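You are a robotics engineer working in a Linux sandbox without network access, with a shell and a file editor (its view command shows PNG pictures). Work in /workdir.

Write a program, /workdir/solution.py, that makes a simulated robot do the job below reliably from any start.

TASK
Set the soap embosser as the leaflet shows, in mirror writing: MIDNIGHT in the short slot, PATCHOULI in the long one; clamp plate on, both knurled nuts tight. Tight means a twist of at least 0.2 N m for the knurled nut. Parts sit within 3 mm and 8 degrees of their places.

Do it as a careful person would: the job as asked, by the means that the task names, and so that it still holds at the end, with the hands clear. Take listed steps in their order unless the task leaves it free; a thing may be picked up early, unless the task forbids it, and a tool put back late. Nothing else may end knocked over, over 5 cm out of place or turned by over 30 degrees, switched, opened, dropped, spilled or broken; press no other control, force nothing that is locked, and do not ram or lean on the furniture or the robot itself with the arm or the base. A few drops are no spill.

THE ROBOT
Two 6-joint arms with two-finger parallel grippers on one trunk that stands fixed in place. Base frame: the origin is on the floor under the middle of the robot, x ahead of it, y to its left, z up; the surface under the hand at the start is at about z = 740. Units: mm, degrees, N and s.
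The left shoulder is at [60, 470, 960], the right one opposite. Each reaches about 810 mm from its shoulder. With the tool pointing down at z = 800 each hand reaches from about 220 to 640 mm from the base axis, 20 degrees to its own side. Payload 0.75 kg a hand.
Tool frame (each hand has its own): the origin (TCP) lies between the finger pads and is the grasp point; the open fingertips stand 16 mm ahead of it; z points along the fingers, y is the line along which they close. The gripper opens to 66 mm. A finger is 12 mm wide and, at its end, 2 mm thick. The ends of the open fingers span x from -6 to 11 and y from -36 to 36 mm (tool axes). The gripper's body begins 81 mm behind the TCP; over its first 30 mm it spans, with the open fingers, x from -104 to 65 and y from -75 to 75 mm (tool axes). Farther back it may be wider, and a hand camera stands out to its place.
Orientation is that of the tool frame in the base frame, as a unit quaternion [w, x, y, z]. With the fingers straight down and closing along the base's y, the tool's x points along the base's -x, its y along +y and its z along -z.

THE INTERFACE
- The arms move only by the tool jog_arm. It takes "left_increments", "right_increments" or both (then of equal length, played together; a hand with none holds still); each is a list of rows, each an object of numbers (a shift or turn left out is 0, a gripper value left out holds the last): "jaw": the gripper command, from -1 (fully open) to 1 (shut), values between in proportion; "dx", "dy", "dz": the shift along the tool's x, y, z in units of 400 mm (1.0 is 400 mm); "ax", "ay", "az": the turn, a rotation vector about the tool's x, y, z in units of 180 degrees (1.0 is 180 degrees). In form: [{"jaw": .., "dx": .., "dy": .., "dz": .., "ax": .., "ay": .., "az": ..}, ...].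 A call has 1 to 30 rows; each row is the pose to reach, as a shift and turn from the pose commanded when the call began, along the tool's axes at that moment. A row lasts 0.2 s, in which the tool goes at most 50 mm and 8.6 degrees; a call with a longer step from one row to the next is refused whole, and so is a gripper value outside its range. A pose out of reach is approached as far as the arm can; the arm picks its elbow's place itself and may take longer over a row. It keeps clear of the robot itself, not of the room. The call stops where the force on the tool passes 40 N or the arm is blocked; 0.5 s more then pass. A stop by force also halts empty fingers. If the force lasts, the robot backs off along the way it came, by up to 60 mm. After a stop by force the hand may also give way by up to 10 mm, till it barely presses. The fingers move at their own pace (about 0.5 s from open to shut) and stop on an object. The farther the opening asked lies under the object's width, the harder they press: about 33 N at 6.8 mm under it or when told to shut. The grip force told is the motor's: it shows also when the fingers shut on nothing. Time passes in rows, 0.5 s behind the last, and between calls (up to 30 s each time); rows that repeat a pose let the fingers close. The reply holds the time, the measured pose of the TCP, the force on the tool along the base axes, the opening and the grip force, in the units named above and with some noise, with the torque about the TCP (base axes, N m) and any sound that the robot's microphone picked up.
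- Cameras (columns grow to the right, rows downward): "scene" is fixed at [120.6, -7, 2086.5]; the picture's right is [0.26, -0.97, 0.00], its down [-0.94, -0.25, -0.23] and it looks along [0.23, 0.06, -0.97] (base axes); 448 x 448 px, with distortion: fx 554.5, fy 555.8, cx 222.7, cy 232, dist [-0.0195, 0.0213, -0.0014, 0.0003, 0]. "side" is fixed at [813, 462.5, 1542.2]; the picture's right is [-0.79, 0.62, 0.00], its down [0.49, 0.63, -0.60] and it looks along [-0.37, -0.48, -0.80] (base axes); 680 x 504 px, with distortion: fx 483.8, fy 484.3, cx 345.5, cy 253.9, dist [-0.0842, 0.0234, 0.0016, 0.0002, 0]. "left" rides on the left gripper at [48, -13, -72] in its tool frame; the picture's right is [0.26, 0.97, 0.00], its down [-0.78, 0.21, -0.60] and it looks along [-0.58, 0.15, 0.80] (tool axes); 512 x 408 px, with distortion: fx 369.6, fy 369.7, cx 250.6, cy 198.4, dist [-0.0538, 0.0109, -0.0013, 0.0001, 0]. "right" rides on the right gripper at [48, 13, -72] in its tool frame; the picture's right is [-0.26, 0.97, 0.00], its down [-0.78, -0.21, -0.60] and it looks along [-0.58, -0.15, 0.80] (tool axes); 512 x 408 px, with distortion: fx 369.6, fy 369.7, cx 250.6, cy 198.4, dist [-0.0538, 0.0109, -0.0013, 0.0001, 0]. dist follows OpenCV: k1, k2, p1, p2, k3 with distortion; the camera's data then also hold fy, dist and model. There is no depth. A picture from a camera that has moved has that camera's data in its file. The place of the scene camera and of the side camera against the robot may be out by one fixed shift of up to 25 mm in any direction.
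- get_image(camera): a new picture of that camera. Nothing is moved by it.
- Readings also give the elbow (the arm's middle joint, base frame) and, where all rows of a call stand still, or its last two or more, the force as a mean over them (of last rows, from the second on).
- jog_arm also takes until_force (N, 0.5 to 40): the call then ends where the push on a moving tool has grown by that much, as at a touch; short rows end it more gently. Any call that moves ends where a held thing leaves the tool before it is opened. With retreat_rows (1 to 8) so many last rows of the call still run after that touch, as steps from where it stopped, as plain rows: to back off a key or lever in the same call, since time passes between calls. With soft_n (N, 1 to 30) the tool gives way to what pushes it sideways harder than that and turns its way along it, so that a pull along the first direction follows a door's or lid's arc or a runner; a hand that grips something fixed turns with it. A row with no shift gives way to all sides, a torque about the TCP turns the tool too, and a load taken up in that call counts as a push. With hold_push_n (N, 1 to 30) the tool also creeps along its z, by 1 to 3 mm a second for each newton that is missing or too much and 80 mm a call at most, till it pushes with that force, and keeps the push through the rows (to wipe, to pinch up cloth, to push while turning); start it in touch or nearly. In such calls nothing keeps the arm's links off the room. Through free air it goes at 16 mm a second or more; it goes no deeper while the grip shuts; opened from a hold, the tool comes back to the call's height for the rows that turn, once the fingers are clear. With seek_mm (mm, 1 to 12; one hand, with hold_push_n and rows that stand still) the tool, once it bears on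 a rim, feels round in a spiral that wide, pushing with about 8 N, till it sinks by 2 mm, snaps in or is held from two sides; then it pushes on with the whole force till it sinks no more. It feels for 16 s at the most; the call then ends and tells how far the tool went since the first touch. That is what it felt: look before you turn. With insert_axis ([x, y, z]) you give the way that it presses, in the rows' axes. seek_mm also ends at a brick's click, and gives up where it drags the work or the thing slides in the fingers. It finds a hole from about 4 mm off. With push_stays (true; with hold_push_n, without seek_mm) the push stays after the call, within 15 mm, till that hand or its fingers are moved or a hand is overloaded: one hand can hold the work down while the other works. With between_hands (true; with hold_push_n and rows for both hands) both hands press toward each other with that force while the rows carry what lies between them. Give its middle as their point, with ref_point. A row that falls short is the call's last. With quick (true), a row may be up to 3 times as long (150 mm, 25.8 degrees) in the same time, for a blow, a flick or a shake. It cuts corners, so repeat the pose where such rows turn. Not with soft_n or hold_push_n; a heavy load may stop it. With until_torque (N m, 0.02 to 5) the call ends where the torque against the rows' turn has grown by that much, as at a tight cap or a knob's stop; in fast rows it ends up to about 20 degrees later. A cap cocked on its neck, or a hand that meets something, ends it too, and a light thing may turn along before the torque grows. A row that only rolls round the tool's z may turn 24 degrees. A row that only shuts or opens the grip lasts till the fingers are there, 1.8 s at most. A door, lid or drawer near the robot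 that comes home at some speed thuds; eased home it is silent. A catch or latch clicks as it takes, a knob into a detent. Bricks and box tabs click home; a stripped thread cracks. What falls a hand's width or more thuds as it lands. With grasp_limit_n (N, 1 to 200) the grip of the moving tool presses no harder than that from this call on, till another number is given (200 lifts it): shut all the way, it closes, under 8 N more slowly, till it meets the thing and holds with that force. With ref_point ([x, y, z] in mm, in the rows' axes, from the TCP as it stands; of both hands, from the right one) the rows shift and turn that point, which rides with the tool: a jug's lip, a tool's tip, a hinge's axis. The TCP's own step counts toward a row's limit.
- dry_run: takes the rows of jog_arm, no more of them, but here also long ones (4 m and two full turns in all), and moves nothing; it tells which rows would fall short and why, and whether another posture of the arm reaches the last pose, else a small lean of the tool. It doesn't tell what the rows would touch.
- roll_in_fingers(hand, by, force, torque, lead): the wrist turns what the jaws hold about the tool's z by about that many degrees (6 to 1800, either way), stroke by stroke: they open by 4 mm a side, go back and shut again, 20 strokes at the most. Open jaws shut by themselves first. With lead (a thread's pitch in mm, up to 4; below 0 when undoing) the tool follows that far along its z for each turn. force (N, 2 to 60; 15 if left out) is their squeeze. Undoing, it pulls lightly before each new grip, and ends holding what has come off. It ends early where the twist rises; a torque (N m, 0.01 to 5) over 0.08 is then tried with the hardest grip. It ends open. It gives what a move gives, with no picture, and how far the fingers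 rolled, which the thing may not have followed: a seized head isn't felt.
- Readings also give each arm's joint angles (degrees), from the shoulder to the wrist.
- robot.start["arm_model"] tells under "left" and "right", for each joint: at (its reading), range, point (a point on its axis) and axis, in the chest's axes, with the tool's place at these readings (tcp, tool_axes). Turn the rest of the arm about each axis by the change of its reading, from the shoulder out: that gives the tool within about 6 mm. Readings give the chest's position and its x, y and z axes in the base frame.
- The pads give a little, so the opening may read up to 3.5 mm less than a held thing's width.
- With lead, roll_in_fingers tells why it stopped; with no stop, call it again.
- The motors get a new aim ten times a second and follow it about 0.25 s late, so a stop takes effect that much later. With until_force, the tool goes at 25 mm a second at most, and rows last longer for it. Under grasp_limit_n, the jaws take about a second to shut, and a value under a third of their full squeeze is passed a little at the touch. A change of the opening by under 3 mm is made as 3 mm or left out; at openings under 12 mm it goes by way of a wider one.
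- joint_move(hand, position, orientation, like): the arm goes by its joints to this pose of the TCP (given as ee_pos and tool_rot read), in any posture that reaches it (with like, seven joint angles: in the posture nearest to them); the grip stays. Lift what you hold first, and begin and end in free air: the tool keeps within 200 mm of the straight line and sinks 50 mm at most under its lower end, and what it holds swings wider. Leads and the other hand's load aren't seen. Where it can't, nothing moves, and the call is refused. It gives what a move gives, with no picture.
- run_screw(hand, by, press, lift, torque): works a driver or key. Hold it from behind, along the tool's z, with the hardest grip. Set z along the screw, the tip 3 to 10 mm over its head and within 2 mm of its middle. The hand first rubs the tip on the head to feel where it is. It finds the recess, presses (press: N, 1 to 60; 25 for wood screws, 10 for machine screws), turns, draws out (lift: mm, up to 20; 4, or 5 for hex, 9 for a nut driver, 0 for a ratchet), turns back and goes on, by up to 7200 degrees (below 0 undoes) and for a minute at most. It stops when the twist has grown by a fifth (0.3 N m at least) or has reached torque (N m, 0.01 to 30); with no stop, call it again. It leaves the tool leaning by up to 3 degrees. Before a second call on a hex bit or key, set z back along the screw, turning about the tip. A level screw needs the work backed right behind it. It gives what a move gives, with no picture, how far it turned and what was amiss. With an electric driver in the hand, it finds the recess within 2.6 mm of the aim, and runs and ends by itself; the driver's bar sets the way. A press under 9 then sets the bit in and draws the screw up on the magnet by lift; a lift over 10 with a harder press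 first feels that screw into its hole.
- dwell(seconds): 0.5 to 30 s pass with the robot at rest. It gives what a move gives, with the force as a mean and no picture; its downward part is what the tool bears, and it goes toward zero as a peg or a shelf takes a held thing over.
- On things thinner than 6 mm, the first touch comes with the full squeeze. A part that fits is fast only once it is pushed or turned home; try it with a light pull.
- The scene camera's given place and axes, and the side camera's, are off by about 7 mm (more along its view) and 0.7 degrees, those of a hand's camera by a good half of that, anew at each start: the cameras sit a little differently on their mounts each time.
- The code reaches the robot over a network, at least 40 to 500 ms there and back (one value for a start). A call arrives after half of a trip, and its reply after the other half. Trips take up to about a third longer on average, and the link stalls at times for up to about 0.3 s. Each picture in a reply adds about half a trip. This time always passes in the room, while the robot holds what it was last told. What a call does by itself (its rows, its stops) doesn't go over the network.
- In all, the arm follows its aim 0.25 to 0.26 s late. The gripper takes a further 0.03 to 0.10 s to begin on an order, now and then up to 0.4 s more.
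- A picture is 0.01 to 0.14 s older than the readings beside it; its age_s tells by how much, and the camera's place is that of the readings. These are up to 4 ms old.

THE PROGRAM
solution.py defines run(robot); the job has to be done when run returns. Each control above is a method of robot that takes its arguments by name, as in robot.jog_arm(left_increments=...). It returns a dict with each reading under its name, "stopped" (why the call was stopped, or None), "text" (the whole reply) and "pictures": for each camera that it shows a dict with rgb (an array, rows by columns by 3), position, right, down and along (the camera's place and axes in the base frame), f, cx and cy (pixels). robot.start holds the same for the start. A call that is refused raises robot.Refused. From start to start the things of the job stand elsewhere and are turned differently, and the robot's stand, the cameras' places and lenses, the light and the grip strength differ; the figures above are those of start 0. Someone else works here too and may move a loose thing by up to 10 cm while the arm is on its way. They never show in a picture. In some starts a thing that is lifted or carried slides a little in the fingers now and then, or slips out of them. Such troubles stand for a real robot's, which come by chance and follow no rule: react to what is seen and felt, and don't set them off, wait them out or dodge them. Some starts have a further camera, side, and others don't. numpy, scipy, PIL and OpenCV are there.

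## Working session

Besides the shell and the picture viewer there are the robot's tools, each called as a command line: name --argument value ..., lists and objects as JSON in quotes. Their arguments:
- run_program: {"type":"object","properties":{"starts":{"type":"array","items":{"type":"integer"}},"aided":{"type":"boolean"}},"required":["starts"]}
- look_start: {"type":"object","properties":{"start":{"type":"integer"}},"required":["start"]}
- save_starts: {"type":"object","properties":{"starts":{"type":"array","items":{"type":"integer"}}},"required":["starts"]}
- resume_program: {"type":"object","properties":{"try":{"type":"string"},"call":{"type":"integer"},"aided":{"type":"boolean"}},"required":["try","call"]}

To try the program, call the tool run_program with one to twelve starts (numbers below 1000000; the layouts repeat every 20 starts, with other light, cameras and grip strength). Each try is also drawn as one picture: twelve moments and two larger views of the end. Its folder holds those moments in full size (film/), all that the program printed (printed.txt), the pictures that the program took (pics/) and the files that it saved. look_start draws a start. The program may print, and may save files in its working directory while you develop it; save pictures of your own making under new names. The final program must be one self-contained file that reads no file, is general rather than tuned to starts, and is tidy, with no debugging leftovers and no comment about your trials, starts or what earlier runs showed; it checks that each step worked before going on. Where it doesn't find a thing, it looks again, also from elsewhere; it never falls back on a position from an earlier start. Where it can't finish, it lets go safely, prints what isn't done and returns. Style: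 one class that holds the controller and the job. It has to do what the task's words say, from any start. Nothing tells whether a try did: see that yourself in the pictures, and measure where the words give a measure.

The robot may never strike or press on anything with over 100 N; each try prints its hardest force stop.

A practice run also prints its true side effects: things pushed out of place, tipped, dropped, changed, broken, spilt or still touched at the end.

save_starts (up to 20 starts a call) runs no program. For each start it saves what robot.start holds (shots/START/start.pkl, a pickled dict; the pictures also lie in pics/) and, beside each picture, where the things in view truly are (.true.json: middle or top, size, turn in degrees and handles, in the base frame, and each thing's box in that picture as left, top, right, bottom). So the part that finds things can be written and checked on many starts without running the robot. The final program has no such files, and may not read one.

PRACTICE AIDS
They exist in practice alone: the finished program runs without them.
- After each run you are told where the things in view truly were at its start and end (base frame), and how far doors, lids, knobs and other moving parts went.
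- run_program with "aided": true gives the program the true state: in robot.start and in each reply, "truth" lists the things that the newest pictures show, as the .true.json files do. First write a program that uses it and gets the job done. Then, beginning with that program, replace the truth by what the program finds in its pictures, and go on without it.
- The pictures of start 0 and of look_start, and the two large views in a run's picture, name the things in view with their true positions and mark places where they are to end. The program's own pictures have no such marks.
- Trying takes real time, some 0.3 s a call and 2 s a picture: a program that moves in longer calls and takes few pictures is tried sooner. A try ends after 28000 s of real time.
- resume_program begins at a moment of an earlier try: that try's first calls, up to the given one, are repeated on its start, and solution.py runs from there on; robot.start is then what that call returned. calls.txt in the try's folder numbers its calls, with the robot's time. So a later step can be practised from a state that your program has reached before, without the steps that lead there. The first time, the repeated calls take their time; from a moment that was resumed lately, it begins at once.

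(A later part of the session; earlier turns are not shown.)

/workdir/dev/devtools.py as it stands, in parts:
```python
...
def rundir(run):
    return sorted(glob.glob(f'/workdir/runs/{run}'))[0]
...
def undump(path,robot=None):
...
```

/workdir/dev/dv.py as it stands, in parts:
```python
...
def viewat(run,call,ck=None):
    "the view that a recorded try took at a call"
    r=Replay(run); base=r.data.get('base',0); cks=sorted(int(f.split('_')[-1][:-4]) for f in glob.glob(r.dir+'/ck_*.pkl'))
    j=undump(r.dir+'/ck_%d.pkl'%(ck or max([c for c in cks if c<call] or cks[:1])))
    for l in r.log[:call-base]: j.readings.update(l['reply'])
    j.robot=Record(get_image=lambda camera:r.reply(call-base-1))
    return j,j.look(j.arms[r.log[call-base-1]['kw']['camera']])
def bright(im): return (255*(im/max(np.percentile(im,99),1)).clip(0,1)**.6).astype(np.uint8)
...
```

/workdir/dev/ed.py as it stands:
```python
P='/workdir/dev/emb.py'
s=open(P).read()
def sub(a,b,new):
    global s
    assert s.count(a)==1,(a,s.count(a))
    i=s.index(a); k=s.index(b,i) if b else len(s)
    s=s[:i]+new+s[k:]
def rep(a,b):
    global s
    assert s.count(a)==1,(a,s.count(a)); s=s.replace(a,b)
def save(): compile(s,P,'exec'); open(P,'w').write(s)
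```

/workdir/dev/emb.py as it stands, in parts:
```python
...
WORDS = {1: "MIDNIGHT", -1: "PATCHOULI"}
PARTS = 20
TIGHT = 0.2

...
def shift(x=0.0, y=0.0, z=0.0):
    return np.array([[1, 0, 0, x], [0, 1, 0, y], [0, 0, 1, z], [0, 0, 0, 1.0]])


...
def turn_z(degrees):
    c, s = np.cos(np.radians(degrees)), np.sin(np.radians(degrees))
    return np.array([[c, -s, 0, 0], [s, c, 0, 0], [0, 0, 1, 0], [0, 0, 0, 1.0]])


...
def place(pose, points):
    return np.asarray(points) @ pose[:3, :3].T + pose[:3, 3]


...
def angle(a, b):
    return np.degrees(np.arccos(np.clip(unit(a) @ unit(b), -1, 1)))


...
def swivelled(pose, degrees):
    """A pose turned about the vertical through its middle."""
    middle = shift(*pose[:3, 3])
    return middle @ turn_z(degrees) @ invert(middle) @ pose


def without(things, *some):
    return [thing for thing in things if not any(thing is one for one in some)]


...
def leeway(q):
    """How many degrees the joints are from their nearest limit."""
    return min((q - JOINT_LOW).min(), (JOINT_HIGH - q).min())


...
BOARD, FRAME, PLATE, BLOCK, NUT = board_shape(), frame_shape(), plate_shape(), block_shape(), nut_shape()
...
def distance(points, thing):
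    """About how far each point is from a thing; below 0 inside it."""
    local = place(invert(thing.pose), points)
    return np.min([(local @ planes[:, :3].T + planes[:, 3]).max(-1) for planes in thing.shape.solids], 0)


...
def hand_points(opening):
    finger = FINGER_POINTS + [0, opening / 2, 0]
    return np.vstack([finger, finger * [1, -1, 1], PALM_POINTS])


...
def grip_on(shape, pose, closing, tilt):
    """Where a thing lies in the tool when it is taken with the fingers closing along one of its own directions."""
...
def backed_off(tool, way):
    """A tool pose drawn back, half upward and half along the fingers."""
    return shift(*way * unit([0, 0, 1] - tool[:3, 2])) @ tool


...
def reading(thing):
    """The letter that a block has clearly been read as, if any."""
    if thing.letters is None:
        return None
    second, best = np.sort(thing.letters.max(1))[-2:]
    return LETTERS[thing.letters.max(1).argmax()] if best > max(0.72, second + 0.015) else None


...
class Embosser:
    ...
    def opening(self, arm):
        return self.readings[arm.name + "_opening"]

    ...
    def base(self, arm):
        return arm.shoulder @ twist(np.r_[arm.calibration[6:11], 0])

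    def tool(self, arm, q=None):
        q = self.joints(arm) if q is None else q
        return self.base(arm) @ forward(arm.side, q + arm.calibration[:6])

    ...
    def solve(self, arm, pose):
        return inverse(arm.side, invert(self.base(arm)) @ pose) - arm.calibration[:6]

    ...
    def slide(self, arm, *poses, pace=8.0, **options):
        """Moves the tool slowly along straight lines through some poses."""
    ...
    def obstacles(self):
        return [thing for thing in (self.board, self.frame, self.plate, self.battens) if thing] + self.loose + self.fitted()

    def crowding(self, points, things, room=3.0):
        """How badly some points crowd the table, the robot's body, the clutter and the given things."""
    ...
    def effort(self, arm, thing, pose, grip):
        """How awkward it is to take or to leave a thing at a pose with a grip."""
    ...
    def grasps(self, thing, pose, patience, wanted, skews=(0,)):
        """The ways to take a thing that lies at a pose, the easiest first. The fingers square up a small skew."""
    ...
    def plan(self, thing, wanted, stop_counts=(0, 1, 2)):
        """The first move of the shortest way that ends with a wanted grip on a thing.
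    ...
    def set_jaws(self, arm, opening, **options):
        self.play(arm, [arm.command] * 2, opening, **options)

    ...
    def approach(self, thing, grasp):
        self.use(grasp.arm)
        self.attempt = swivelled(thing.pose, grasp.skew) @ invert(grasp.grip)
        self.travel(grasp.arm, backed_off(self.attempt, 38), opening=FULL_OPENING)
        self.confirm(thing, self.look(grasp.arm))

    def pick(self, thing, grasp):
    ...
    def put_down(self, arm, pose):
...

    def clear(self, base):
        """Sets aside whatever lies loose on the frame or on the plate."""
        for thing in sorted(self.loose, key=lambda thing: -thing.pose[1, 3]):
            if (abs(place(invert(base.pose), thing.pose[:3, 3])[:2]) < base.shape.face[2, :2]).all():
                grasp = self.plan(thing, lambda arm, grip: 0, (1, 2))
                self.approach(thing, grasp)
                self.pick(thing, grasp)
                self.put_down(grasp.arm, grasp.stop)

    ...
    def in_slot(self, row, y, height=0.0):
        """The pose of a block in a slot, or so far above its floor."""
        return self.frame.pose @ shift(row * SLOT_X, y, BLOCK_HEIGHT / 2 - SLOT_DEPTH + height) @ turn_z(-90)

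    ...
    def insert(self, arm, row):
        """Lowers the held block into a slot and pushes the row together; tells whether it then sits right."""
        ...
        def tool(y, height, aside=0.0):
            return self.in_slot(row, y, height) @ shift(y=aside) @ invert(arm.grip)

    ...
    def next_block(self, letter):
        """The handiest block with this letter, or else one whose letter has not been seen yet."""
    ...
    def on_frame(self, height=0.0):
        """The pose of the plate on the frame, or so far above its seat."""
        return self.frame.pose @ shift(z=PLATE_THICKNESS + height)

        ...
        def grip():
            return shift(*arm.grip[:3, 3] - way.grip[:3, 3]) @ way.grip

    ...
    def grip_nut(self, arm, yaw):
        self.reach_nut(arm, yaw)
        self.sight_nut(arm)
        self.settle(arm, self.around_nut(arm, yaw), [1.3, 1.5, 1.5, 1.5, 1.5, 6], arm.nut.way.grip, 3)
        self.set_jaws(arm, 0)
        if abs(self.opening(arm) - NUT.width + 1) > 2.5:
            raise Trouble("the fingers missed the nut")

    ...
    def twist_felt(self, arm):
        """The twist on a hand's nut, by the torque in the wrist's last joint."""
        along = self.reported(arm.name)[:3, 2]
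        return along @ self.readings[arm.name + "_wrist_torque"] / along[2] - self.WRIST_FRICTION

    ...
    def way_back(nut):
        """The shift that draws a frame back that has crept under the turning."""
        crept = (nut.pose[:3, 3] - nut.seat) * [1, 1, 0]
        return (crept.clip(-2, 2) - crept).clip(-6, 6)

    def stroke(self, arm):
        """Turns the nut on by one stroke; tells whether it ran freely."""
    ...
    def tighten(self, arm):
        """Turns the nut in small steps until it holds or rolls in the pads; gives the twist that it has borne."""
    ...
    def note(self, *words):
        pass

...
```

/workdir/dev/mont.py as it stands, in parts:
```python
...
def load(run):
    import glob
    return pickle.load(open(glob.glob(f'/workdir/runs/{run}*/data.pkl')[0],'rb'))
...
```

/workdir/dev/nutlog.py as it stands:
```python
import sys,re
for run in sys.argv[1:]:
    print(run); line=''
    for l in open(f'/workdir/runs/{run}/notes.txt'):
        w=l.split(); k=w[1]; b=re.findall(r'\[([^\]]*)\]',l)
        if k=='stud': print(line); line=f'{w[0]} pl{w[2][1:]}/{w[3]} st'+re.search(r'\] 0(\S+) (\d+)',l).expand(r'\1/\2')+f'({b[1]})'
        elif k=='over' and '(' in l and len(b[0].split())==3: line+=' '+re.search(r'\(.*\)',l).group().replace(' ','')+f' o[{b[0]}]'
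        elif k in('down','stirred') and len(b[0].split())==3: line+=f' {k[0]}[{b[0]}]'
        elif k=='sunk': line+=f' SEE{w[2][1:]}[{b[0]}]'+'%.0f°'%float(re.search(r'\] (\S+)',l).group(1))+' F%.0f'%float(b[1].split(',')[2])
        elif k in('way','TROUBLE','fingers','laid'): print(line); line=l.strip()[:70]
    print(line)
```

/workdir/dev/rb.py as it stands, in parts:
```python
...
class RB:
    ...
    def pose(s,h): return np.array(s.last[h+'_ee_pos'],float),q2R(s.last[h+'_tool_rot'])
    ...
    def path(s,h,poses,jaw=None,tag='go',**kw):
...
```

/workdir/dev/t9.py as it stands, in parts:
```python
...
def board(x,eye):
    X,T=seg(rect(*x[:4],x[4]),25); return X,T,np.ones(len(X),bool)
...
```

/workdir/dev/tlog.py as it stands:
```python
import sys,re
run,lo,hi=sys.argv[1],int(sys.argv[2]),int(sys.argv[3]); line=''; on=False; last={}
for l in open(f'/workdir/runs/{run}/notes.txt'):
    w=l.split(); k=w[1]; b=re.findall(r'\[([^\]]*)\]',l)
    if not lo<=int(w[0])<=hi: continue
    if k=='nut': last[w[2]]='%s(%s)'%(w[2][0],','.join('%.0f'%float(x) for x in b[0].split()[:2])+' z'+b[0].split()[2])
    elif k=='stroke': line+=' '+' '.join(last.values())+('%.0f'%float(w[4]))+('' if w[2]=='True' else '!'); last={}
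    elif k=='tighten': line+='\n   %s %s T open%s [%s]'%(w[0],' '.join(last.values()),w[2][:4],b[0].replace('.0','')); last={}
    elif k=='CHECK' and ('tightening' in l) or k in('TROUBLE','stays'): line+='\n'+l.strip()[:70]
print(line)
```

```bash
cd /workdir && export OMP_NUM_THREADS=1; cat > dev/tw.py <<'E'
import sys; sys.path.insert(0,'/workdir/dev')
from dv import *
for run in sys.argv[1:]:
    d=pickle.load(open(rundir(run)+'/log.pkl','rb')); T=[]; prev=None; b=d.get('base',0)
    for i,l in enumerate(d['log']):
        r=l['reply']; w=l['why']; n='left' if 'left_increments' in l['kw'] else 'right'
        if w[-3:-1]==['swing','drive'] and w[-4]=='tighten':
            q=r[n+'_tool_rot']; z=Rotation.from_quat([*q[1:],q[0]]).as_matrix()[:,2]
            if prev!=i-1: T.append([n[0]+'%.0f'%angle(z,[0,0,-1]),r[n+'_grasp_force'],[],[]])
            T[-1][2].append(100*np.dot(r[n+'_wrist_torque'],z)/z[2]-6); T[-1][3].append(r[n+'_opening']); prev=i
    line=''; last=None
    for n,F,t,o in T:
        s=np.convolve(t,[.5,.5],'valid'); o=np.array(o)
        if n[0]!=last: line+=' | %s:'%n
        last=n[0]; line+=' %.0f/%.0f^%.0f'%(s.max(),s.min(),10*(o-np.minimum.accumulate(o)).max())+('x' if o[-1]<23.4 else '')
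    print(run,'F%.0f'%np.median([t[1] for t in T] or [0]),line)
E
python dev/tw.py 023_start{14,16,2,3,17}; for s in 16 2 3; do python dev/tlog.py 023_start$s 0 9999 | grep -o "r([-0-9]*,[-0-9]* z[-0-9.]*)[-0-9]*!\?\( T\)\?" | sed 's/r(\([-0-9]*\),[^)]*)/\1:/' | tr '\n' ' '; echo; done
```

```text
023_start14 F21  | r4: 20/6^6 20/8^5 24/5^6 | l3: 22/2^6x 26/6^7 19/4^6 | r4: 27/9^6 22/7^6 28/12^6 | l5: 21/7^7 22/6^7 25/5^6
023_start16 F23  | r32: 19/1^8 19/-2^8 14/-5^8 16/-7^8 11/-8^8 18/-9^8 15/-7^8 13/-10^8 10/-10^6 21/-5^8 | l4: 24/3^8 22/2^4 21/4^8 | r32: 18/0^8 21/-7^8 20/-3^8 | l5: 25/2^6 22/-6^2 23/4^4
023_start2 F33  | r33: 25/-6^6 17/-6^9 20/-5^9 | l1: 31/12^2 | r30: 14/-5^7 27/3^6 26/-7^7 | l1: 30/9^7 21/8^0x 34/5^3
023_start3 F33  | r30: 34/8^4 | l6: 35/22^0 | r29: 19/2^3 30/0^3 26/-6^3 | l6: 32/17^4
023_start17 F23  | r31: 20/-5^6 17/-5^6 9/-3^0 22/-1^6 | l2: 24/4^6 23/3^6 25/8^6 | r30: 9/-8^6 6/-2^0x 11/-10^6 11/-10^6 10/-14^6 16/-16^6 12/-13^6 9/-11^6 12/-8^9 14/-8^6 18/-6^6 13/-10^6 13/-10^6 13/-13^6 14/-8^6x 16/-9^6 18/-15^6 11/-11^6 13/-17^6 15/-6^6 6/-11^6 14/-12^6 25/-0^6 17/-0^6 13/-7^3x 20/0^6x | l2: 28/6^6 25/-0^6 28/7^6
-2:-9 -4:-9 -5:-8 -6:3 -6:3 -5:9 -5:-4 -4:-7 -6:-6 -5:-10 -5:-9 -6:-3 -6:-3 -7:-3 -6:-5 -8:0 -6:-2 -6:-15 -6:-12 -6:-5 -6:-8 -6:-12 -7:-2! -7: T -8: T -10: T -11: T -12: T -15:-16! -19: T -20: T -23: T -28:-23! -29: T -32:-14! -34: T -36: -38: T -41: T -42: T -42: 
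-0:-9 -1:-15 -1:1 -2:-13 -2:-10 -3:-11 -4:-12 -5:-5 -4:-8 -6:-6 -8:-5 -7:-9 -7:3 -6:-2 -6:-5 -7:-6 -7:-8 -7:-13 -8:-11 -7:-13 -6:-5 -6:-8 -8:-25! -8: T -11: T -26: T -32: -37: T -41: T -41: T -41: 
-0:-17 -0:-19 -3:-16 -3:-13 -3:-9 -3:-2 -5:-13 -4:-8 -3:-11 -3:-13 -4:-13 -4:-6 -2:-5 -1:-13 -2:-8 -1:8 -3:-7 -3:-2 -2:-4 -4:-8 -8:-8 -6:-10 -6:-4 -5:-27! -6: T -7: -7: T -16: T -27: T -32: 
```

```bash
cd /workdir && export OMP_NUM_THREADS=1; cat > e.py <<'E'
import sys; sys.path.insert(0,'/workdir/dev')
from ed import rep,sub,save
sub("    def tighten(self, arm):","        for hand in (arm, helper):",'''    def tighten(self, arm):
        """Turns the nut in small steps; gives the twist at which the pads ride over its knurls, 0 if it follows them."""
        nut, twists, openings = arm.nut, [], []
        first = min(nut.way.first, nut.way.middle + 24)
        self.grip_nut(arm, first)
        axis = shift(*self.way_back(nut)) @ self.tool(arm) @ nut.way.grip
        for turn in np.arange(4, min(49, first - nut.way.last + 5), 4):
            self.slide(arm, axis @ turn_z(-turn) @ invert(nut.way.grip), free=False)
            twists.append(self.twist_felt(arm))
            openings.append(self.opening(arm))
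            if openings[-1] < NUT.width - 1.6:
                break
        self.note("tighten", self.opening(arm), 0, 100 * np.array(twists))
        self.set_jaws(arm, NUT.width + 12)
        twists = np.convolve(twists, [0.5, 0.5], "valid")
        ridden = np.ptp(twists) > 0.15 or max(openings - np.minimum.accumulate(openings)) > 0.45
        return ridden * (twists.max() - min(0, twists.min()))

    def screw_down(self, arm, helper):
        """Runs a nut down and tightens it, while the other hand steadies the frame by the other nut."""
        nut, twists = arm.nut, []
        self.grip_nut(helper, helper.nut.way.middle)
        for _ in range(int(15 * 360 / (nut.way.first - nut.way.last))):
            if not nut.twist and self.stroke(arm):
                continue
            nut.twist = self.tighten(arm)
            if nut.twist:
                twists.append(nut.twist)
                if len(twists) >= (2 if max(twists) > 1.4 * TIGHT else 3 if max(twists) > TIGHT else 7):
                    break
''')
save()
E
python e.py; sed -i "s/w\[-3:-1\]==\['swing','drive'\] and w\[-4\]=='tighten'/w[-2]=='drive' and w[-4]=='tighten' and w[-3] in('swing','slide')/" dev/tw.py; sed -n '/CHECK putting on the right/,$p' runs/023_start9/notes.txt | cut -c1-130 | head -36
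```

```text
709 CHECK putting on the right nut
709 way right 90.00 -7.50 -0.47
709 plan right 20 7.41 True 0.68
712 confirm 0.52 58 None [-0.9 0.5 -0.9 0.0 -0.2 -0.0]
716 at [0.4 0.7 -0.4 0.1 0.2 -0.1]
719 grip 24.80 0.35 40 [-0.2 0.0 -0.1 0.0 -0.7 -0.0]
719 slid 0.32 [-0.9 0.0 0.5 0.0 -0.5 -0.0]
721 grip 24.80 0.42 40 [-0.1 0.0 -0.1 0.0 -0.3 -0.0]
721 slid 0.42 [0.0 0.0 -0.3 -0.0 -0.4 0.0]
727 confirm 0.12 58 None [-1.0 -4.2 -1.1 0.5 0.2 -0.5]
727 TROUBLE it is not where it should be
727 CHECK trouble
785 found nut E nut
785 CHECK putting on the right nut
785 way right 90.00 -7.50 -0.47
785 plan right 28 1.53 False 1.00
787 confirm 0.70 51 None [-0.1 0.8 -0.2 -0.5 0.1 0.2]
791 at [1.2 0.6 0.7 0.0 -0.2 0.3]
794 grip 24.20 0.79 43 [-0.8 -0.1 -0.3 0.1 1.0 -0.1]
796 grip 24.20 0.84 42 [-0.0 0.0 0.0 0.1 0.1 -0.1]
796 stud 0.66 147 [0.0 -0.3 -0.1 0.1 0.3 0.1] 0.91 46 [0.6 1.4]
802 over [-0.1 0.1 12.6]
803 down [-0.1 0.8 6.4]
804 grip 24.20 0.80 42 [0.0 -0.0 -0.1 0.0 -0.1 -0.0]
804 sunk 0.86 88 0.18 [0.8 -1.8 6.9] 1.27 [2.6, 2.0, 1.6]
809 nut right 0.71 [-0.1 0.1 5.3]
814 stroke True 24.50 -6.55 None
818 nut right 0.71 [-2.2 0.1 5.3]
820 stroke True 24.80 -12.44 None
822 CHECK putting on the left nut
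822 way left 15.00 -112.50 -0.21
822 TROUBLE no way to take it was found
822 CHECK trouble
874 stays right 0.82 0.82 [0.7 -1.0 2.6]
874 found nut E
874 CHECK putting on the left nut
```

```bash
cd /workdir && ls runs/023_start9/film | tr '\n' ' '; sed -n '1215,1308p' dev/emb.py
```

```text
00_0s.png 01_51s.png 02_110s.png 03_163s.png 04_300s.png 05_468s.png 06_721s.png 07_937s.png 08_1186s.png 09_1389s.png 10_1723s.png 11_2066s.png 
    # Planning how to take a thing.

    def effort(self, arm, thing, pose, grip):
        """How awkward it is to take or to leave a thing at a pose with a grip."""
        tool = pose @ invert(grip)
        q = self.solve(arm, tool)
        if leeway(q) < 2 or tool[2, 2] > -0.6:
            return np.inf
        if min(leeway(self.solve(arm, above)) for above in (backed_off(tool, 38), shift(z=45) @ tool)) < 0:
            return np.inf
        narrow = hand_points(min(width_along(thing.shape, grip[1]) + 8, FULL_OPENING))
        points = [place(backed_off(tool, way), hand)
                  for way, hand in ((0, narrow), (14, narrow), (38, hand_points(FULL_OPENING)))]
        failures = sum(np.linalg.norm(untwist(invert(tool) @ other)) < 20 for other in self.mishaps)
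        return (self.crowding(np.vstack(points), without(self.obstacles(), thing)) + max(0, 14 - leeway(q)) / 3.5
                + 4 * (1 + tool[2, 2]) + 5 * failures)

    def grasps(self, thing, pose, patience, wanted, skews=(0,)):
        """The ways to take a thing that lies at a pose, the easiest first. The fingers square up a small skew."""
        found = []
        neighbours = [other for other in without(self.loose + self.fitted(), thing) if apart(other.pose, pose) < 35]
        for closing in thing.shape.closings:
            for tilt in self.TILTS if abs(pose[2, :3] @ closing) < 0.3 else ():
                grip = grip_on(thing.shape, pose, closing, tilt)
                pads = place(pose @ invert(grip), hand_points(width_along(thing.shape, closing) - 4)[:len(FINGER_POINTS)])
                pinching = 15 * any(distance(pads, other).min() < 0 for other in neighbours)
                for arm, skew in product(self.arms.values(), skews):
                    cost = wanted(arm, grip) + 2 * abs(closing[2]) + abs(skew) / 4
                    if cost < patience:
                        cost += self.effort(arm, thing, swivelled(pose, skew), grip) + pinching
                    if cost < patience:
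                        found.append(Record(cost=cost, arm=arm, grip=grip, tilt=tilt, skew=skew, stop=None))
        return sorted(found, key=lambda grasp: grasp.cost)

    def free_spots(self, thing):
        """Places on the board to set something down for a new grip, with their costs, the best first."""
        local = grid(range(-96, 97, 8), range(-248, 249, 8), [8])
        points = place(self.board.pose, local)
        room = np.min([distance(points, other) for other in without(self.obstacles(), thing, self.board)], 0)
        costs = (45 - room.clip(0, 45)) / 12 + np.hypot(points[:, 0] - 340, points[:, 1] - 40) / 70
        spots = []
        for i in np.argsort(costs):
            if room[i] > 21 and all(np.linalg.norm(points[i] - point) > 36 for _, point in spots):
                spots.append((costs[i], points[i]))
        return spots[:14]

    def plan(self, thing, wanted, stop_counts=(0, 1, 2)):
        """The first move of the shortest way that ends with a wanted grip on a thing.

        At the last stop the thing stands upright, at an earlier one it lies as it does now.
        What is upside down is only laid on its side."""
        spots, attitudes = self.free_spots(thing), {1: np.eye(4), 2: np.eye(4)}
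        if thing.pose[2, 2] < -0.7:
            wanted, stop_counts, attitudes = lambda arm, grip: 0, [1], {1: turn_y(90)}
        elif thing.pose[2, 2] < 0.7:
            attitudes[2][:3, :3] = thing.pose[:3, :3]

        def best_grasp(pose, stops):
            key = (pose.round(2).tobytes(), stops)
            if key not in known and stops:
                grasps = self.grasps(thing, pose, patience,
                                     lambda arm, grip: 0 if attitudes[stops][2, :3] @ grip[2, :3] < -0.6 else np.inf,
                                     (0, -20, 20) if pose is thing.pose and patience > 10 else (0,))
                known[key] = None
                for grasp in grasps[:24]:
                    cost, grasp.stop = best_stop(grasp.arm, grasp.grip, stops)
                    grasp.cost += cost
                    if grasp.cost < (known[key].cost if known[key] else np.inf):
                        known[key] = grasp
            elif key not in known:
                known[key] = [*self.grasps(thing, pose, patience, wanted), None][0]
            return known[key]

        def best_stop(arm, grip, stops):
            key = (arm.name, grip[:3, :3].round(2).tobytes(), stops)
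            if key not in known:
                known[key] = np.inf, None
                for penalty, (x, y, _) in spots:
                    for yaw in range(0, 360, 20) if penalty + 5 * stops < known[key][0] else ():
                        stop = resting(thing.shape, turn_z(yaw) @ attitudes[stops], x, y, BOARD_Z)
                        rest = leeway(self.solve(arm, stop @ invert(grip))) > 4 and best_grasp(stop, stops - 1)
                        if rest and penalty + rest.cost < known[key][0]:
                            effort = self.effort(arm, thing, stop, grip)
                            if effort < min(patience, known[key][0] - penalty - rest.cost):
                                known[key] = penalty + rest.cost + effort, stop
            return known[key]

        for patience in (8, 20, 60):
            known = {}
            for count in stop_counts:
                if best_grasp(thing.pose, count):
                    return best_grasp(thing.pose, count)
        raise Trouble("no way to take it was found")
```

```bash
cd /workdir && export OMP_NUM_THREADS=1; cat > t.py <<'E'
import sys; sys.path.insert(0,'/workdir/dev')
from dv import *
run='023_start9'
j=undump(f'runs/{run}/ck_874.pkl')
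for t in j.loose: print(t.shape is NUT,t.pose[:3,3],t.pose[:3,2])
print('frame',j.frame.pose[:3,3],'board',j.board.pose[:3,3], 'battens',j.battens.pose[:3,3])
nut=[t for t in j.loose if t.shape is NUT][0]
j0=undump(f'runs/{run}/ck_709.pkl'); print([(t.pose[:3,3],t.pose[:3,2]) for t in j0.loose if t.shape is NUT])
ims=[]
for c in (712,719,727):
    jj,v=viewat(run,c); ims.append(cv2.resize(bright(v.image[...,::-1]),None,fx=.6,fy=.6))
im=cv2.imread(f'runs/{run}/film/11_2066s.png'); print(im.shape)
top=np.hstack(ims); im=cv2.resize(im,(top.shape[1],int(im.shape[0]*top.shape[1]/im.shape[1])))
cv2.imwrite('v/a.png',np.vstack([top,im[:420]]))
E
python t.py
```

```text
True [621.77  39.3  755.6 ] [0.02 0.   1.  ]
False [546.14 300.75 762.5 ] [ 0.   -0.03  1.  ]
frame [553.9  51.4 762. ] board [509.68  51.35 748.  ] battens [447.62  52.9  764.  ]
[(array([621.38,  38.87, 755.55]), array([ 0.01, -0.01,  1.  ])), (array([ 631.58, -225.03,  752.36]), array([ 0.73, -0.01,  0.68]))]
(400, 640, 3)
```

View /workdir/v/a.png

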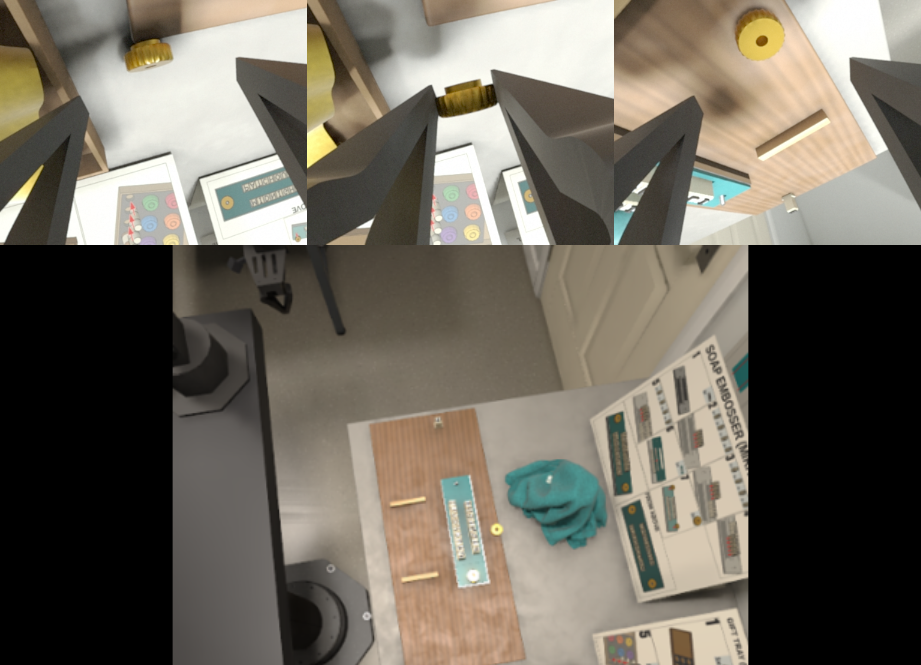

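```bash
cd /workdir && export OMP_NUM_THREADS=1; grep -n "plan\|way " runs/017_start9/notes.txt | head -8 | cut -c1-80; cat > t.py <<'E'
import sys; sys.path.insert(0,'/workdir/dev')
from dv import *
j=undump('runs/023_start9/ck_874.pkl')
nut=[t for t in j.loose if t.shape is NUT][0]
G=j.grasps(nut,nut.pose,1e5,lambda a,g:0)
for g in G[:8]:
    tool=nut.pose@invert(g.grip); narrow=hand_points(33)
    P=np.vstack([place(backed_off(tool,w),h) for w,h in ((0,narrow),(14,narrow),(38,hand_points(66.1)))])
    print(g.arm.name,g.tilt,'%.1f'%g.cost,'lee %.1f'%leeway(j.solve(g.arm,tool)),tool[:3,2],'clutter %.1f'%j.crowding(P,[]),[(round(float(distance(P,o).min()),1)) for o in j.obstacles()[:4]])
print(len(G))
for a in j.arms.values():
  for tilt in (-34,-40,-45,-50,-55,34,45,50,55):
    best=max((min(leeway(j.solve(a,T)) for T in (nut.pose@invert(g),backed_off(nut.pose@invert(g),38),shift(z=45)@nut.pose@invert(g))),i) for i,g in enumerate(grip_on(NUT,nut.pose,c,tilt) for c in NUT.closings))
    print(a.name[0],tilt,'%.1f'%best[0],end='; ')
E
python t.py
```

```text
33:151 way right 90.00 -7.50 -0.47
34:151 plan right 12 7.02 True 0.68
44:233 way right 90.00 -7.50 -0.47
45:233 plan right 28 0.94 False 1.00
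105:317 way left 15.00 -112.50 -0.21
106:317 plan left 45 7.57 True 1.00
112:334 plan left 12 0.49 False 1.00
left -40 79.8 lee 2.7 [ 0.31 -0.56 -0.77] clutter 0.2 [3.0, 1.1, 0.2, 30.8]
left -40 84.2 lee 2.5 [ 0.45 -0.46 -0.77] clutter 0.0 [2.5, 1.1, 0.1, 18.6]
left -40 107.1 lee 6.8 [ 0.55 -0.33 -0.77] clutter 0.0 [2.5, 1.4, 0.0, 18.2]
left 45 122.0 lee 4.1 [ 0.34 -0.62 -0.71] clutter 0.1 [3.0, 0.8, -0.4, 47.1]
left -45 157.1 lee 8.4 [ 0.49 -0.51 -0.71] clutter 0.0 [2.5, -0.8, -1.7, 5.2]
left 45 162.0 lee 7.8 [ 0.49 -0.51 -0.71] clutter 0.0 [2.5, 0.5, -0.4, 29.2]
left -45 164.3 lee 4.8 [ 0.34 -0.62 -0.71] clutter 0.1 [3.0, 0.1, -1.8, 30.3]
left 50 180.8 lee 5.5 [ 0.38 -0.67 -0.64] clutter 0.0 [3.0, -1.0, -1.3, 40.4]
16
l -34 3.0; l -40 6.8; l -45 8.6; l -50 6.8; l -55 6.6; l 34 1.0; l 45 8.0; l 50 7.7; l 55 6.6; r -34 -12.5; r -40 -12.5; r -45 -7.7; r -50 -3.2; r -55 -2.4; r 34 -12.5; r 45 -12.5; r 50 -4.5; r 55 -1.9; 
```

```bash
cd /workdir && sed -n '/# Setting the letters/,/# The plate\.$/p' dev/emb.py | grep -v "self.note("
```

```text
    # Setting the letters.

    def in_slot(self, row, y, height=0.0):
        """The pose of a block in a slot, or so far above its floor."""
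        return self.frame.pose @ shift(row * SLOT_X, y, BLOCK_HEIGHT / 2 - SLOT_DEPTH + height) @ turn_z(-90)

    def along_slot(self, thing):
        return place(invert(self.frame.pose), thing.pose[:3, 3])[1]

    def slot_places(self, arm, row, grip):
        """Where along its slot the next block comes down and where it ends, as far in as the arm reaches."""
        end, count = SLOT_HALF[row] - 1, len(self.rows[row])
        last = self.along_slot(self.rows[row][-1]) if count else -end - BLOCK_WIDTH / 2
        final = BLOCK_WIDTH * (count + 0.5) - end
        while final < end and leeway(self.solve(arm, self.in_slot(row, final) @ invert(grip))) < 3.5:
            final += 1
        return max(final, last + BLOCK_WIDTH + 3.5), final

    def setting_cost(self, row, thing, flips):
        """What it costs to set a block from a grip: by the left hand, which leans over the slot's free end."""
        left, costs = self.arms["left"], {}
        for tilt in (12, 20, 28, 34):
            grip = grip_on(BLOCK, np.eye(4), np.array([0, 1, 0]), tilt)
            start, final = self.slot_places(left, row, grip)
            behind = final - BLOCK_WIDTH * (len(self.rows[row]) + 0.5) + SLOT_HALF[row] - 1
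            effort = self.effort(left, thing, self.in_slot(row, start, 3), grip)
            costs[tilt] = (min(effort, 6) + abs(tilt - 25) / 10 + behind / 5, grip)
        least = min(cost for cost, _ in costs.values())

        def wanted(arm, grip):
            matches = [cost for flip in flips if arm is left for cost, setting in costs.values()
                       if abs((grip @ turn_z(flip) - setting)[:3, :3]).max() < 0.05]
            return min(matches, default=np.inf) - least

        return wanted

    def sight_frame(self, view):
        """Follows the frame, which may slide, in a near view; that also makes up for the arm's own errors."""
        others = [other for other in without(self.obstacles(), self.frame, self.board)
                  if apart(other.pose, self.frame.pose) < 170]
        guess = level(self.frame.pose, BOARD_Z + FRAME_HEIGHT)
        found = fit(FRAME, guess, [view], (2, 1.5, 0.8, 0.2, 0.3, 1), (8, 5, 3, 2), others)
        if found.score < 0.75:
            found = max(found, self.refind(self.frame, view, 12), key=lambda found: found.score)
        if found.score < 0.5:
            raise Trouble("the frame is not where it was")
        self.move_frame(found.pose)

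    def sits_right(self, row, index, views):
        """Whether the views show a block of a row down in its slot with the right letter, the right way up."""
        block, letter = self.rows[row][index], WORDS[row][index]
        others, rated = without(self.obstacles(), block, self.board), []
        for along in (-2, 0, 2, 4, 6):
            guess = self.in_slot(row, self.along_slot(block) + along)
            found = judge(fit(BLOCK, guess, views, [1.5, 0.8, 0.5, 1.5, 1.5, 2], (4, 3, 2), others), views)
            if found.letters is not None:
                rated.append((found.score + 2 * found.letters.max(), found))
        if not rated:
            return False
        found = max(rated, key=lambda entry: entry[0])[1]
        seat = self.in_slot(row, self.along_slot(found))
        miss, match = untwist(invert(seat) @ found.pose), found.letters[LETTERS.index(letter), 0]
        if match < max(0.6, found.letters.max() - 0.08) or (abs(miss) > [1, 2.2, 2.5, 5, 5, 7]).any():
            return False
        block.pose = seat
        return True

    def stays_set(self, row, index, views):
        """Whether a block of a row sits right, by the views at hand or else by closer ones."""
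        top = self.rows[row][index].pose[:3, 3] + [0, 0, 12]
        return (self.sits_right(row, index, self.views_of(top, views)) or
                self.sits_right(row, index, self.close_views(top, [(-0.5, 0.3, 1), (0.2, 0.4, 1)])))

    def insert(self, arm, row):
        """Lowers the held block into a slot and pushes the row together; tells whether it then sits right."""
        thing = arm.held
        start, final = self.slot_places(arm, row, arm.grip)
        self.travel(arm, self.in_slot(row, start, 34) @ invert(arm.grip))
        self.sight_frame(self.check_grip(arm))
        down = min(start, SLOT_HALF[row] - 1.6 - BLOCK_WIDTH / 2)
        sole = arm.grip @ shift(z=-BLOCK_HEIGHT / 2)

        def tool(y, height, aside=0.0):
            return self.in_slot(row, y, height) @ shift(y=aside) @ invert(arm.grip)

        def where():
            return untwist(invert(self.in_slot(row, 0, -BLOCK_HEIGHT / 2)) @ self.tool(arm) @ sole)

        def move(y, height, aside, **options):
            x, v, z = where()[:3]
            way = self.in_slot(row, 0)[:3, :3] @ [-y - x, 0 if aside is None else aside - v, height - z]
            self.slide(arm, shift(*way) @ self.tool(arm), pace=3, **options)

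        self.slide(arm, tool(start, 30))
        self.settle(arm, tool(start, 30), [1.2, 1.2, 4, 2, 2, 1.5], sole, 2)
        for aside in (0, 0, 1, -1, 2, -2):
            self.slide(arm, tool(start, 9.5, aside))
            self.settle(arm, tool(start, 9.5, aside), [1, 0.45, 1.2, 1.5, 1.5, 1.2], sole)
            if down < start - 1:
                move(down, 9, aside, free=False)
            move(down, 0.5, None, free=False)
            if where()[2] < 3.5:
                break
            self.slide(arm, tool(start, 16))
        else:
            raise Trouble("it did not go into its slot")
        if -where()[0] > final - 0.3:
            move(final - 1, 0.5, 0, free=False)
        self.loose = without(self.loose, thing)
        self.rows[row].append(thing)
        view = self.release(arm)
        for behind, block in enumerate(self.rows[row][::-1]):
            block.pose = self.in_slot(row, final - behind * BLOCK_WIDTH)
        self.sight_frame(view)
        if self.stays_set(row, len(self.rows[row]) - 1, [view]):
            return True
        self.loose.append(self.rows[row].pop())
        return False

    def next_block(self, letter):
        """The handiest block with this letter, or else one whose letter has not been seen yet."""
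        blocks = [thing for thing in self.loose if thing.shape is BLOCK]
        for thing in blocks:
            if not reading(thing) and upright(thing) and letter not in map(reading, blocks):
                vars(thing).update(vars(self.inspect(thing, [])))
        choices = [thing for thing in blocks if reading(thing) == letter]
        choices = choices or [thing for thing in blocks if not reading(thing) and not upright(thing)]
        if not choices:
            raise Trouble("no block with that letter was found")
        return max(choices, key=lambda thing: upright(thing) + thing.merit / 10)

    def set_letter(self, row):
        """Brings a row's next block into its slot, standing it up or turning it on the way if need be."""
        letter = WORDS[row][len(self.rows[row])]
        for _ in range(20):
            self.clear(self.frame)
            thing = self.next_block(letter)
            known = reading(thing)
            flips = [180 * thing.letters[LETTERS.index(letter)].argmax()] if known and known not in "HINO" else [0, 180]
            grasp = self.plan(thing, self.setting_cost(row, thing, flips), (0, 1, 2) if known else (1, 2))
            self.approach(thing, grasp)
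            if reading(thing) != known:
                continue
            if grasp.stop is not None:
                self.pick(thing, grasp)
                self.put_down(grasp.arm, grasp.stop)
                continue
            if grasp.grip[1, 1] < 0:
                thing.pose, thing.letters = thing.pose @ turn_z(180), thing.letters[:, ::-1]
                grasp.grip = grasp.grip @ turn_z(180)
            self.pick(thing, grasp)
            if self.insert(grasp.arm, row):
                return
            source = grasp.arm.source
            self.use(grasp.arm)
            self.travel(grasp.arm, backed_off(thing.pose @ invert(grasp.grip), 38), opening=FULL_OPENING)
            self.pick(thing, grasp)
            self.put_down(grasp.arm, source)
        raise Trouble("it took too many moves")

    # The plate.
```

```bash
cd /workdir && export OMP_NUM_THREADS=1; cat > e.py <<'E'
import sys; sys.path.insert(0,'/workdir/dev')
from ed import rep,sub,save
rep('''    def effort(self, arm, thing, pose, grip):
        """How awkward it is to take or to leave a thing at a pose with a grip."""''','''    def effort(self, arm, thing, pose, grip, things=None):
        """How awkward it is to take or to leave a thing at a pose with a grip, among the present or other things."""''')
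rep('''        return (self.crowding(np.vstack(points), without(self.obstacles(), thing)) + max(0, 14 - leeway(q)) / 3.5
                + 4 * (1 + tool[2, 2]) + 5 * failures)''','''        return (self.crowding(np.vstack(points), things or without(self.obstacles(), thing))
                + max(0, 14 - leeway(q)) / 3.5 + 4 * (1 + tool[2, 2]) + 5 * failures)''')
rep("def grasps(self, thing, pose, patience, wanted, skews=(0,)):","def grasps(self, thing, pose, patience, wanted, skews=(0,), things=None):")
rep("swivelled(pose, skew), grip) + pinching","swivelled(pose, skew), grip, things) + pinching")
sub("    def clear(self, base):","    # Setting the letters.",'''    def set_aside(self, thing):
        grasp = self.plan(thing, lambda arm, grip: 0, (1, 2))
        self.approach(thing, grasp)
        self.pick(thing, grasp)
        self.put_down(grasp.arm, grasp.stop)

    def clear(self, base):
        """Sets aside whatever lies loose on the frame or on the plate."""
        for thing in sorted(self.loose, key=lambda thing: -thing.pose[1, 3]):
            if (abs(place(invert(base.pose), thing.pose[:3, 3])[:2]) < base.shape.face[2, :2]).all():
                self.set_aside(thing)

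    def hemmed_in(self, thing):
        """Whether a thing is much easier to take now than it will be with the frame filled."""
        if reading(thing) == SPARE or distance(thing.pose[None, :3, 3], self.frame)[0] > 110:
            return False
        filled = [self.board, self.battens, self.frame] + [Record(shape=PLATE, pose=self.on_frame())] * (thing.shape is NUT)
        filled += [Record(shape=BLOCK, pose=self.in_slot(row, y)) for row in WORDS for y in range(-56, 57, 14)]
        now, later = (min([grasp.cost for grasp in self.grasps(thing, thing.pose, 60, lambda *_: 0, things=things)] + [60])
                      for things in (None, filled))
        self.note("hemmed", reading(thing) or "?n"[thing.shape is NUT], thing.pose[:3, 3], now, later)
        return now < 20 and later > now + 10

''')
rep("PARTS = 20\n","SPARE, PARTS = \"E\", 20\n")
rep("""        letter = WORDS[row][len(self.rows[row])]
        for _ in range(20):
            self.clear(self.frame)
""","""        letter = WORDS[row][len(self.rows[row])]
        self.clear(self.frame)
        for thing in filter(self.hemmed_in, list(self.loose)):
            self.set_aside(thing)
        for _ in range(20):
""")
save()
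E
python e.py; cat > t.py <<'E'
import sys; sys.path.insert(0,'/workdir/dev')
from dv import *
for run in ['023_start%d'%s for s in (14,16,9,2,17,3)]+['016_start%d'%s for s in (0,11,12,18,4,8)]+['014_start%d'%s for s in (1,5,6,10)]:
    j=undump(f'runs/{run}/ck_%d.pkl'%min(int(f.split('_')[-1][:-4]) for f in glob.glob(f'runs/{run}/ck_*.pkl'))); out=[]
    j.note=lambda *w: out.append('%s(%.0f,%.0f) %.0f>%.0f'%(w[1],*w[2][:2],w[3],w[4])) if w[4]>w[3]+3 else None
    t=time.time(); n=sum(map(j.hemmed_in,j.loose)); print(run,'frame %.0f,%.0f'%tuple(j.frame.pose[:2,3]),n,'%.1fs'%(time.time()-t),*out)
E
python t.py
```

```text
023_start14 frame 453,5 0 1.5s
023_start16 frame 457,154 0 1.8s
023_start9 frame 558,50 2 0.7s n(621,39) 6>60 O(644,96) 5>60
023_start2 frame 453,158 0 0.9s
023_start17 frame 503,112 0 0.7s
023_start3 frame 507,102 0 2.0s
016_start0 frame 456,52 0 1.5s
016_start11 frame 551,55 2 0.7s T(614,72) 4>60 O(619,41) 4>50
016_start12 frame 504,12 0 0.9s
016_start18 frame 497,12 0 0.7s
016_start4 frame 460,-34 0 0.6s
016_start8 frame 448,58 0 1.4s
014_start1 frame 503,112 0 1.3s
014_start5 frame 451,5 0 0.8s
014_start6 frame 452,110 0 1.3s
014_start10 frame 455,5 0 1.1s
```

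```bash
cd /workdir && export OMP_NUM_THREADS=1; grep -B5 "TROUBLE" runs/023_start2/notes.txt | cut -c1-100; grep -B3 "TROUBLE" runs/023_start17/notes.txt | cut -c1-100 | head -9; python dev/ev.py 023_start{14,16,9,2,17,3} | cut -c1-250 | head -12; python dev/nutlog.py 023_start{14,16,9,2,17,3} | cut -c1-170 | head -20
```

```text
347 sits P 0.77 43 0.92 0.92 0.29 [0.0 0.4 -0.2 0.2 0.1 -0.3]
347 CHECK letter 2 of PATCHOULI
347 plan A None False left -12 37.60 True
349 confirm 0.74 56 None [-0.1 -0.1 0.8 -0.2 0.1 -0.1]
353 at [0.7 -0.2 -5.9 0.3 0.1 0.2]
356 TROUBLE it is not in the fingers as it should be
--
420 found nut T O nut U L ? H I E ?
420 CHECK letter 2 of PATCHOULI
420 plan A None False left 12 35.24 True
422 confirm 0.68 59 None [-0.2 -0.2 -0.1 1.2 0.4 0.1]
428 at [-0.9 -0.9 -4.9 0.2 0.1 0.2]
431 TROUBLE it is not in the fingers as it should be
639 plate left 20 11.17
641 confirm 0.68 164 None [0.2 0.2 -0.2 -0.0 0.0 0.1]
644 at [1.1 -0.5 1.0 0.1 0.2 -0.2]
647 TROUBLE it is not in the fingers as it should be
--
777 plan left 0 1.70 True 0.95
781 confirm 0.83 51 None [0.6 0.7 0.0 1.4 0.4 -3.0]
784 at [-0.2 -0.5 0.7 0.1 0.0 -0.1]
786 TROUBLE it slipped out of the fingers
start14 1137 tighten/swing l 3 [463. 119. 783.] 0.0 stopped in row 3 (left hand): the held thing left the tool; the commanded pose is now the measured one
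start17 786 pick/slide l 5 [315. 227. 807.] 0.0 stopped in row 5 (left hand): the held thing left the tool; the commanded pose is now the measured one
start17 1379 tighten/swing r 3 [476.  10. 794.] 0.0 stopped in row 3 (right hand): the held thing left the tool; the commanded pose is now the measured one
start17 2060 tighten/swing r 3 [426.  12. 797.] 0.0 stopped in row 3 (right hand): the held thing left the tool; the commanded pose is now the measured one
023_start14

7 fingers left 0.88 [-3.2 -0.8 -0.4 0.1 -0.1 -0.2]
44 fingers right 0.92 [-4.0 2.6 5.5 -0.1 -0.0 0.1]
783 laid 0.91 156 [0.7 0.4 -0.6 0.1 0.0 -0.0] [0.1 0.8 0.3 0.2 0.4 0.1
783 way right 37.50 -112.50 0.00
810 pl.81/72 st.83/46(1.0 0.7) d[-0.3 -0.4 4.7] SEE.80[0.0 -0.6 4.7]1° F4
831 way left 120.00 -30.00 0.00
841 pl.79/46 st.84/46(-0.2 -1.0) d[0.1 0.6 6.6] SEE.77[-0.7 -0.1 6.6]2° F1
023_start16

7 fingers left 0.85 [-5.5 -0.7 -0.8 -0.1 0.1 0.1]
46 fingers right 0.94 [1.0 1.0 -3.1 0.1 0.0 -0.2]
693 laid 0.85 139 [-0.3 -0.5 -0.4 0.0 -0.3 0.0] [0.1 0.9 0.2 0.2 0.5 0
693 way right 97.50 7.50 -0.56
703 pl.78/150 st.93/46(-0.3 0.2) d[1.6 1.6 10.5] SEE.75[0.6 2.2 10.7]1° F4 s[-0.8 2.8 10.3] SEE.72[-1.9 4.0 10.6]1° F4
716 pl.78/149 st.90/46(-0.4 0.3) d[1.6 1.0 10.5] SEE.73[0.9 1.9 10.7]1° F4 s[1.0 2.0 10.5] SEE.69[0.1 2.2 10.7]1° F6
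724 pl.79/141 st.93/29(-0.4 0.2) d[0.3 -0.8 6.2] SEE.76[-0.3 -1.0 6.7]1° F4
744 way left 127.50 -22.50 0.00
755 pl.69/53 st.92/46(-0.3 0.3) d[-0.2 0.9 5.9] SEE.90[-0.7 0.5 5.4]1° F6
```

```bash
cd /workdir && export OMP_NUM_THREADS=1; for r in runs/016_* runs/023_*; do awk -v r=${r#runs/} '$2=="plan"{c=(NF==9)?$8:$5; if(c>14) printf "%s@%s %s %.0f; ", r,$1,$3,c} $2=="plate"{if($5>8) printf "%s plate %.0f; ",r,$5}' $r/notes.txt; done; echo; cat > t.py <<'E'
import sys; sys.path.insert(0,'/workdir/dev')
from dv import *
j=undump('runs/023_start2/ck_347.pkl')
A=j.next_block('A'); print(A.pose[:3,3],A.pose[:3,2],j.board.pose[:3,3])
best=lambda t,things=None:min([g.cost for g in j.grasps(t,t.pose,200,lambda *_:0,(0,-20,20),things)]+[200])
print('A',best(A))
for o in without(j.obstacles(),A):
    if distance(A.pose[None,:3,3],o)[0]<50: print(reading(o) if o.shape is BLOCK else o.shape.radius,o.pose[:3,3],'without it',best(A,without(j.obstacles(),A,o)),'itself',best(o) if o.shape is BLOCK else '')
E
python t.py
```

```text
016_start0@561 H 20; 016_start11@113 M 22; 016_start12@329 P 14; 016_start16 plate 0; 016_start16 plate 0; 016_start2@322 A 38; 016_start2 plate 11; 016_start2 plate 0; 016_start2 plate 0; 023_start17 plate 11; 023_start17 plate 11; 023_start2@347 A 38; 023_start2@420 A 35; 023_start3@589 C 33; 023_start3 plate 9; 
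[544.14 170.1  747.07] [0.97 0.22 0.05] [405.23 158.52 748.  ]
A 33.46277137547342
304.7359512758546 [405.23 158.52 748.  ] without it 14.169645159254888 itself 
None [543.33 191.04 747.07] without it 0.46821886776769084 itself 33.499897377148656
```

```bash
cd /workdir && export OMP_NUM_THREADS=1; cat > t.py <<'E'
import sys; sys.path.insert(0,'/workdir/dev')
from dv import *
run='023_start17'
d=pickle.load(open(rundir(run)+'/log.pkl','rb'))
for i in (642,643,644,645,782,783,784,785):
    l=d['log'][i]; r=l['reply']
    if 'left_opening' in r: print(i+1,l['why'][-3:-1],r['left_ee_pos'],r['left_opening'],r['left_grasp_force'],r['left_contact_force'],[x for x in r['text'].split('\n') if 'heard' in x])
ims=[]
for c in (641,647,781):
    jj,v=viewat(run,c); ims.append(cv2.resize(bright(v.image[...,::-1]),None,fx=.65,fy=.65))
cv2.imwrite('v/a.png',np.hstack(ims))
E
python t.py; sed -n '/^647 TROUBLE/,/laid/p' runs/023_start17/notes.txt | grep -v "sits\|align" | cut -c1-110 | head -12
```

```text
643 ['slide', 'drive'] [501.0, 107.6, 780.6] 66.0 0.0 [-3.2, 3.5, 0.3] []
644 ['settle', 'drive'] [499.6, 107.7, 777.8] 66.0 0.0 [2.1, -0.6, 1.1] []
645 ['pick', 'set_jaws'] [499.6, 107.9, 777.6] 63.5 23.3 [-3.0, 2.5, 2.4] []
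646 ['slide', 'drive'] [495.6, 111.1, 810.1] 63.9 22.7 [1.3, -1.1, -10.0] []
783 ['settle', 'drive'] [312.5, 224.3, 782.0] 32.5 0.1 [-0.3, 0.0, 1.6] []
784 ['slide', 'drive'] [315.7, 225.6, 762.1] 32.5 0.1 [0.8, -1.4, 2.1] []
785 ['pick', 'set_jaws'] [315.9, 225.7, 761.9] 24.8 23.4 [-0.8, -0.7, 8.1] []
786 ['slide', 'drive'] [314.7, 226.8, 807.0] 0.0 17.9 [0.7, -1.7, -0.3] []
647 TROUBLE it is not in the fingers as it should be
647 CHECK trouble
708 found nut nut E
708 CHECK the clamp plate
708 plate left 0 11.17
711 confirm 0.88 145 None [-0.1 -0.5 0.1 -0.3 0.1 -0.1]
715 at [0.7 -1.0 -1.5 0.4 0.3 0.0]
718 grip 59.50 0.88 244 [-0.7 -0.0 0.6 -0.2 -0.2 -0.0]
720 grip 59.50 0.91 244 [-0.1 0.0 0.0 -0.1 -0.0 0.0]
722 over (0, 0) [-0.0 0.4 25.0 -0.1 -0.1 0.2]
723 down 14 [-0.4 0.4 14.6 -0.3 -0.1 0.2] [0.6, -1.5, 0.3]
724 down 1.07 [-0.8 0.9 1.3 -0.1 -0.1 0.2] [-2.0, 2.0, 1.4]
```

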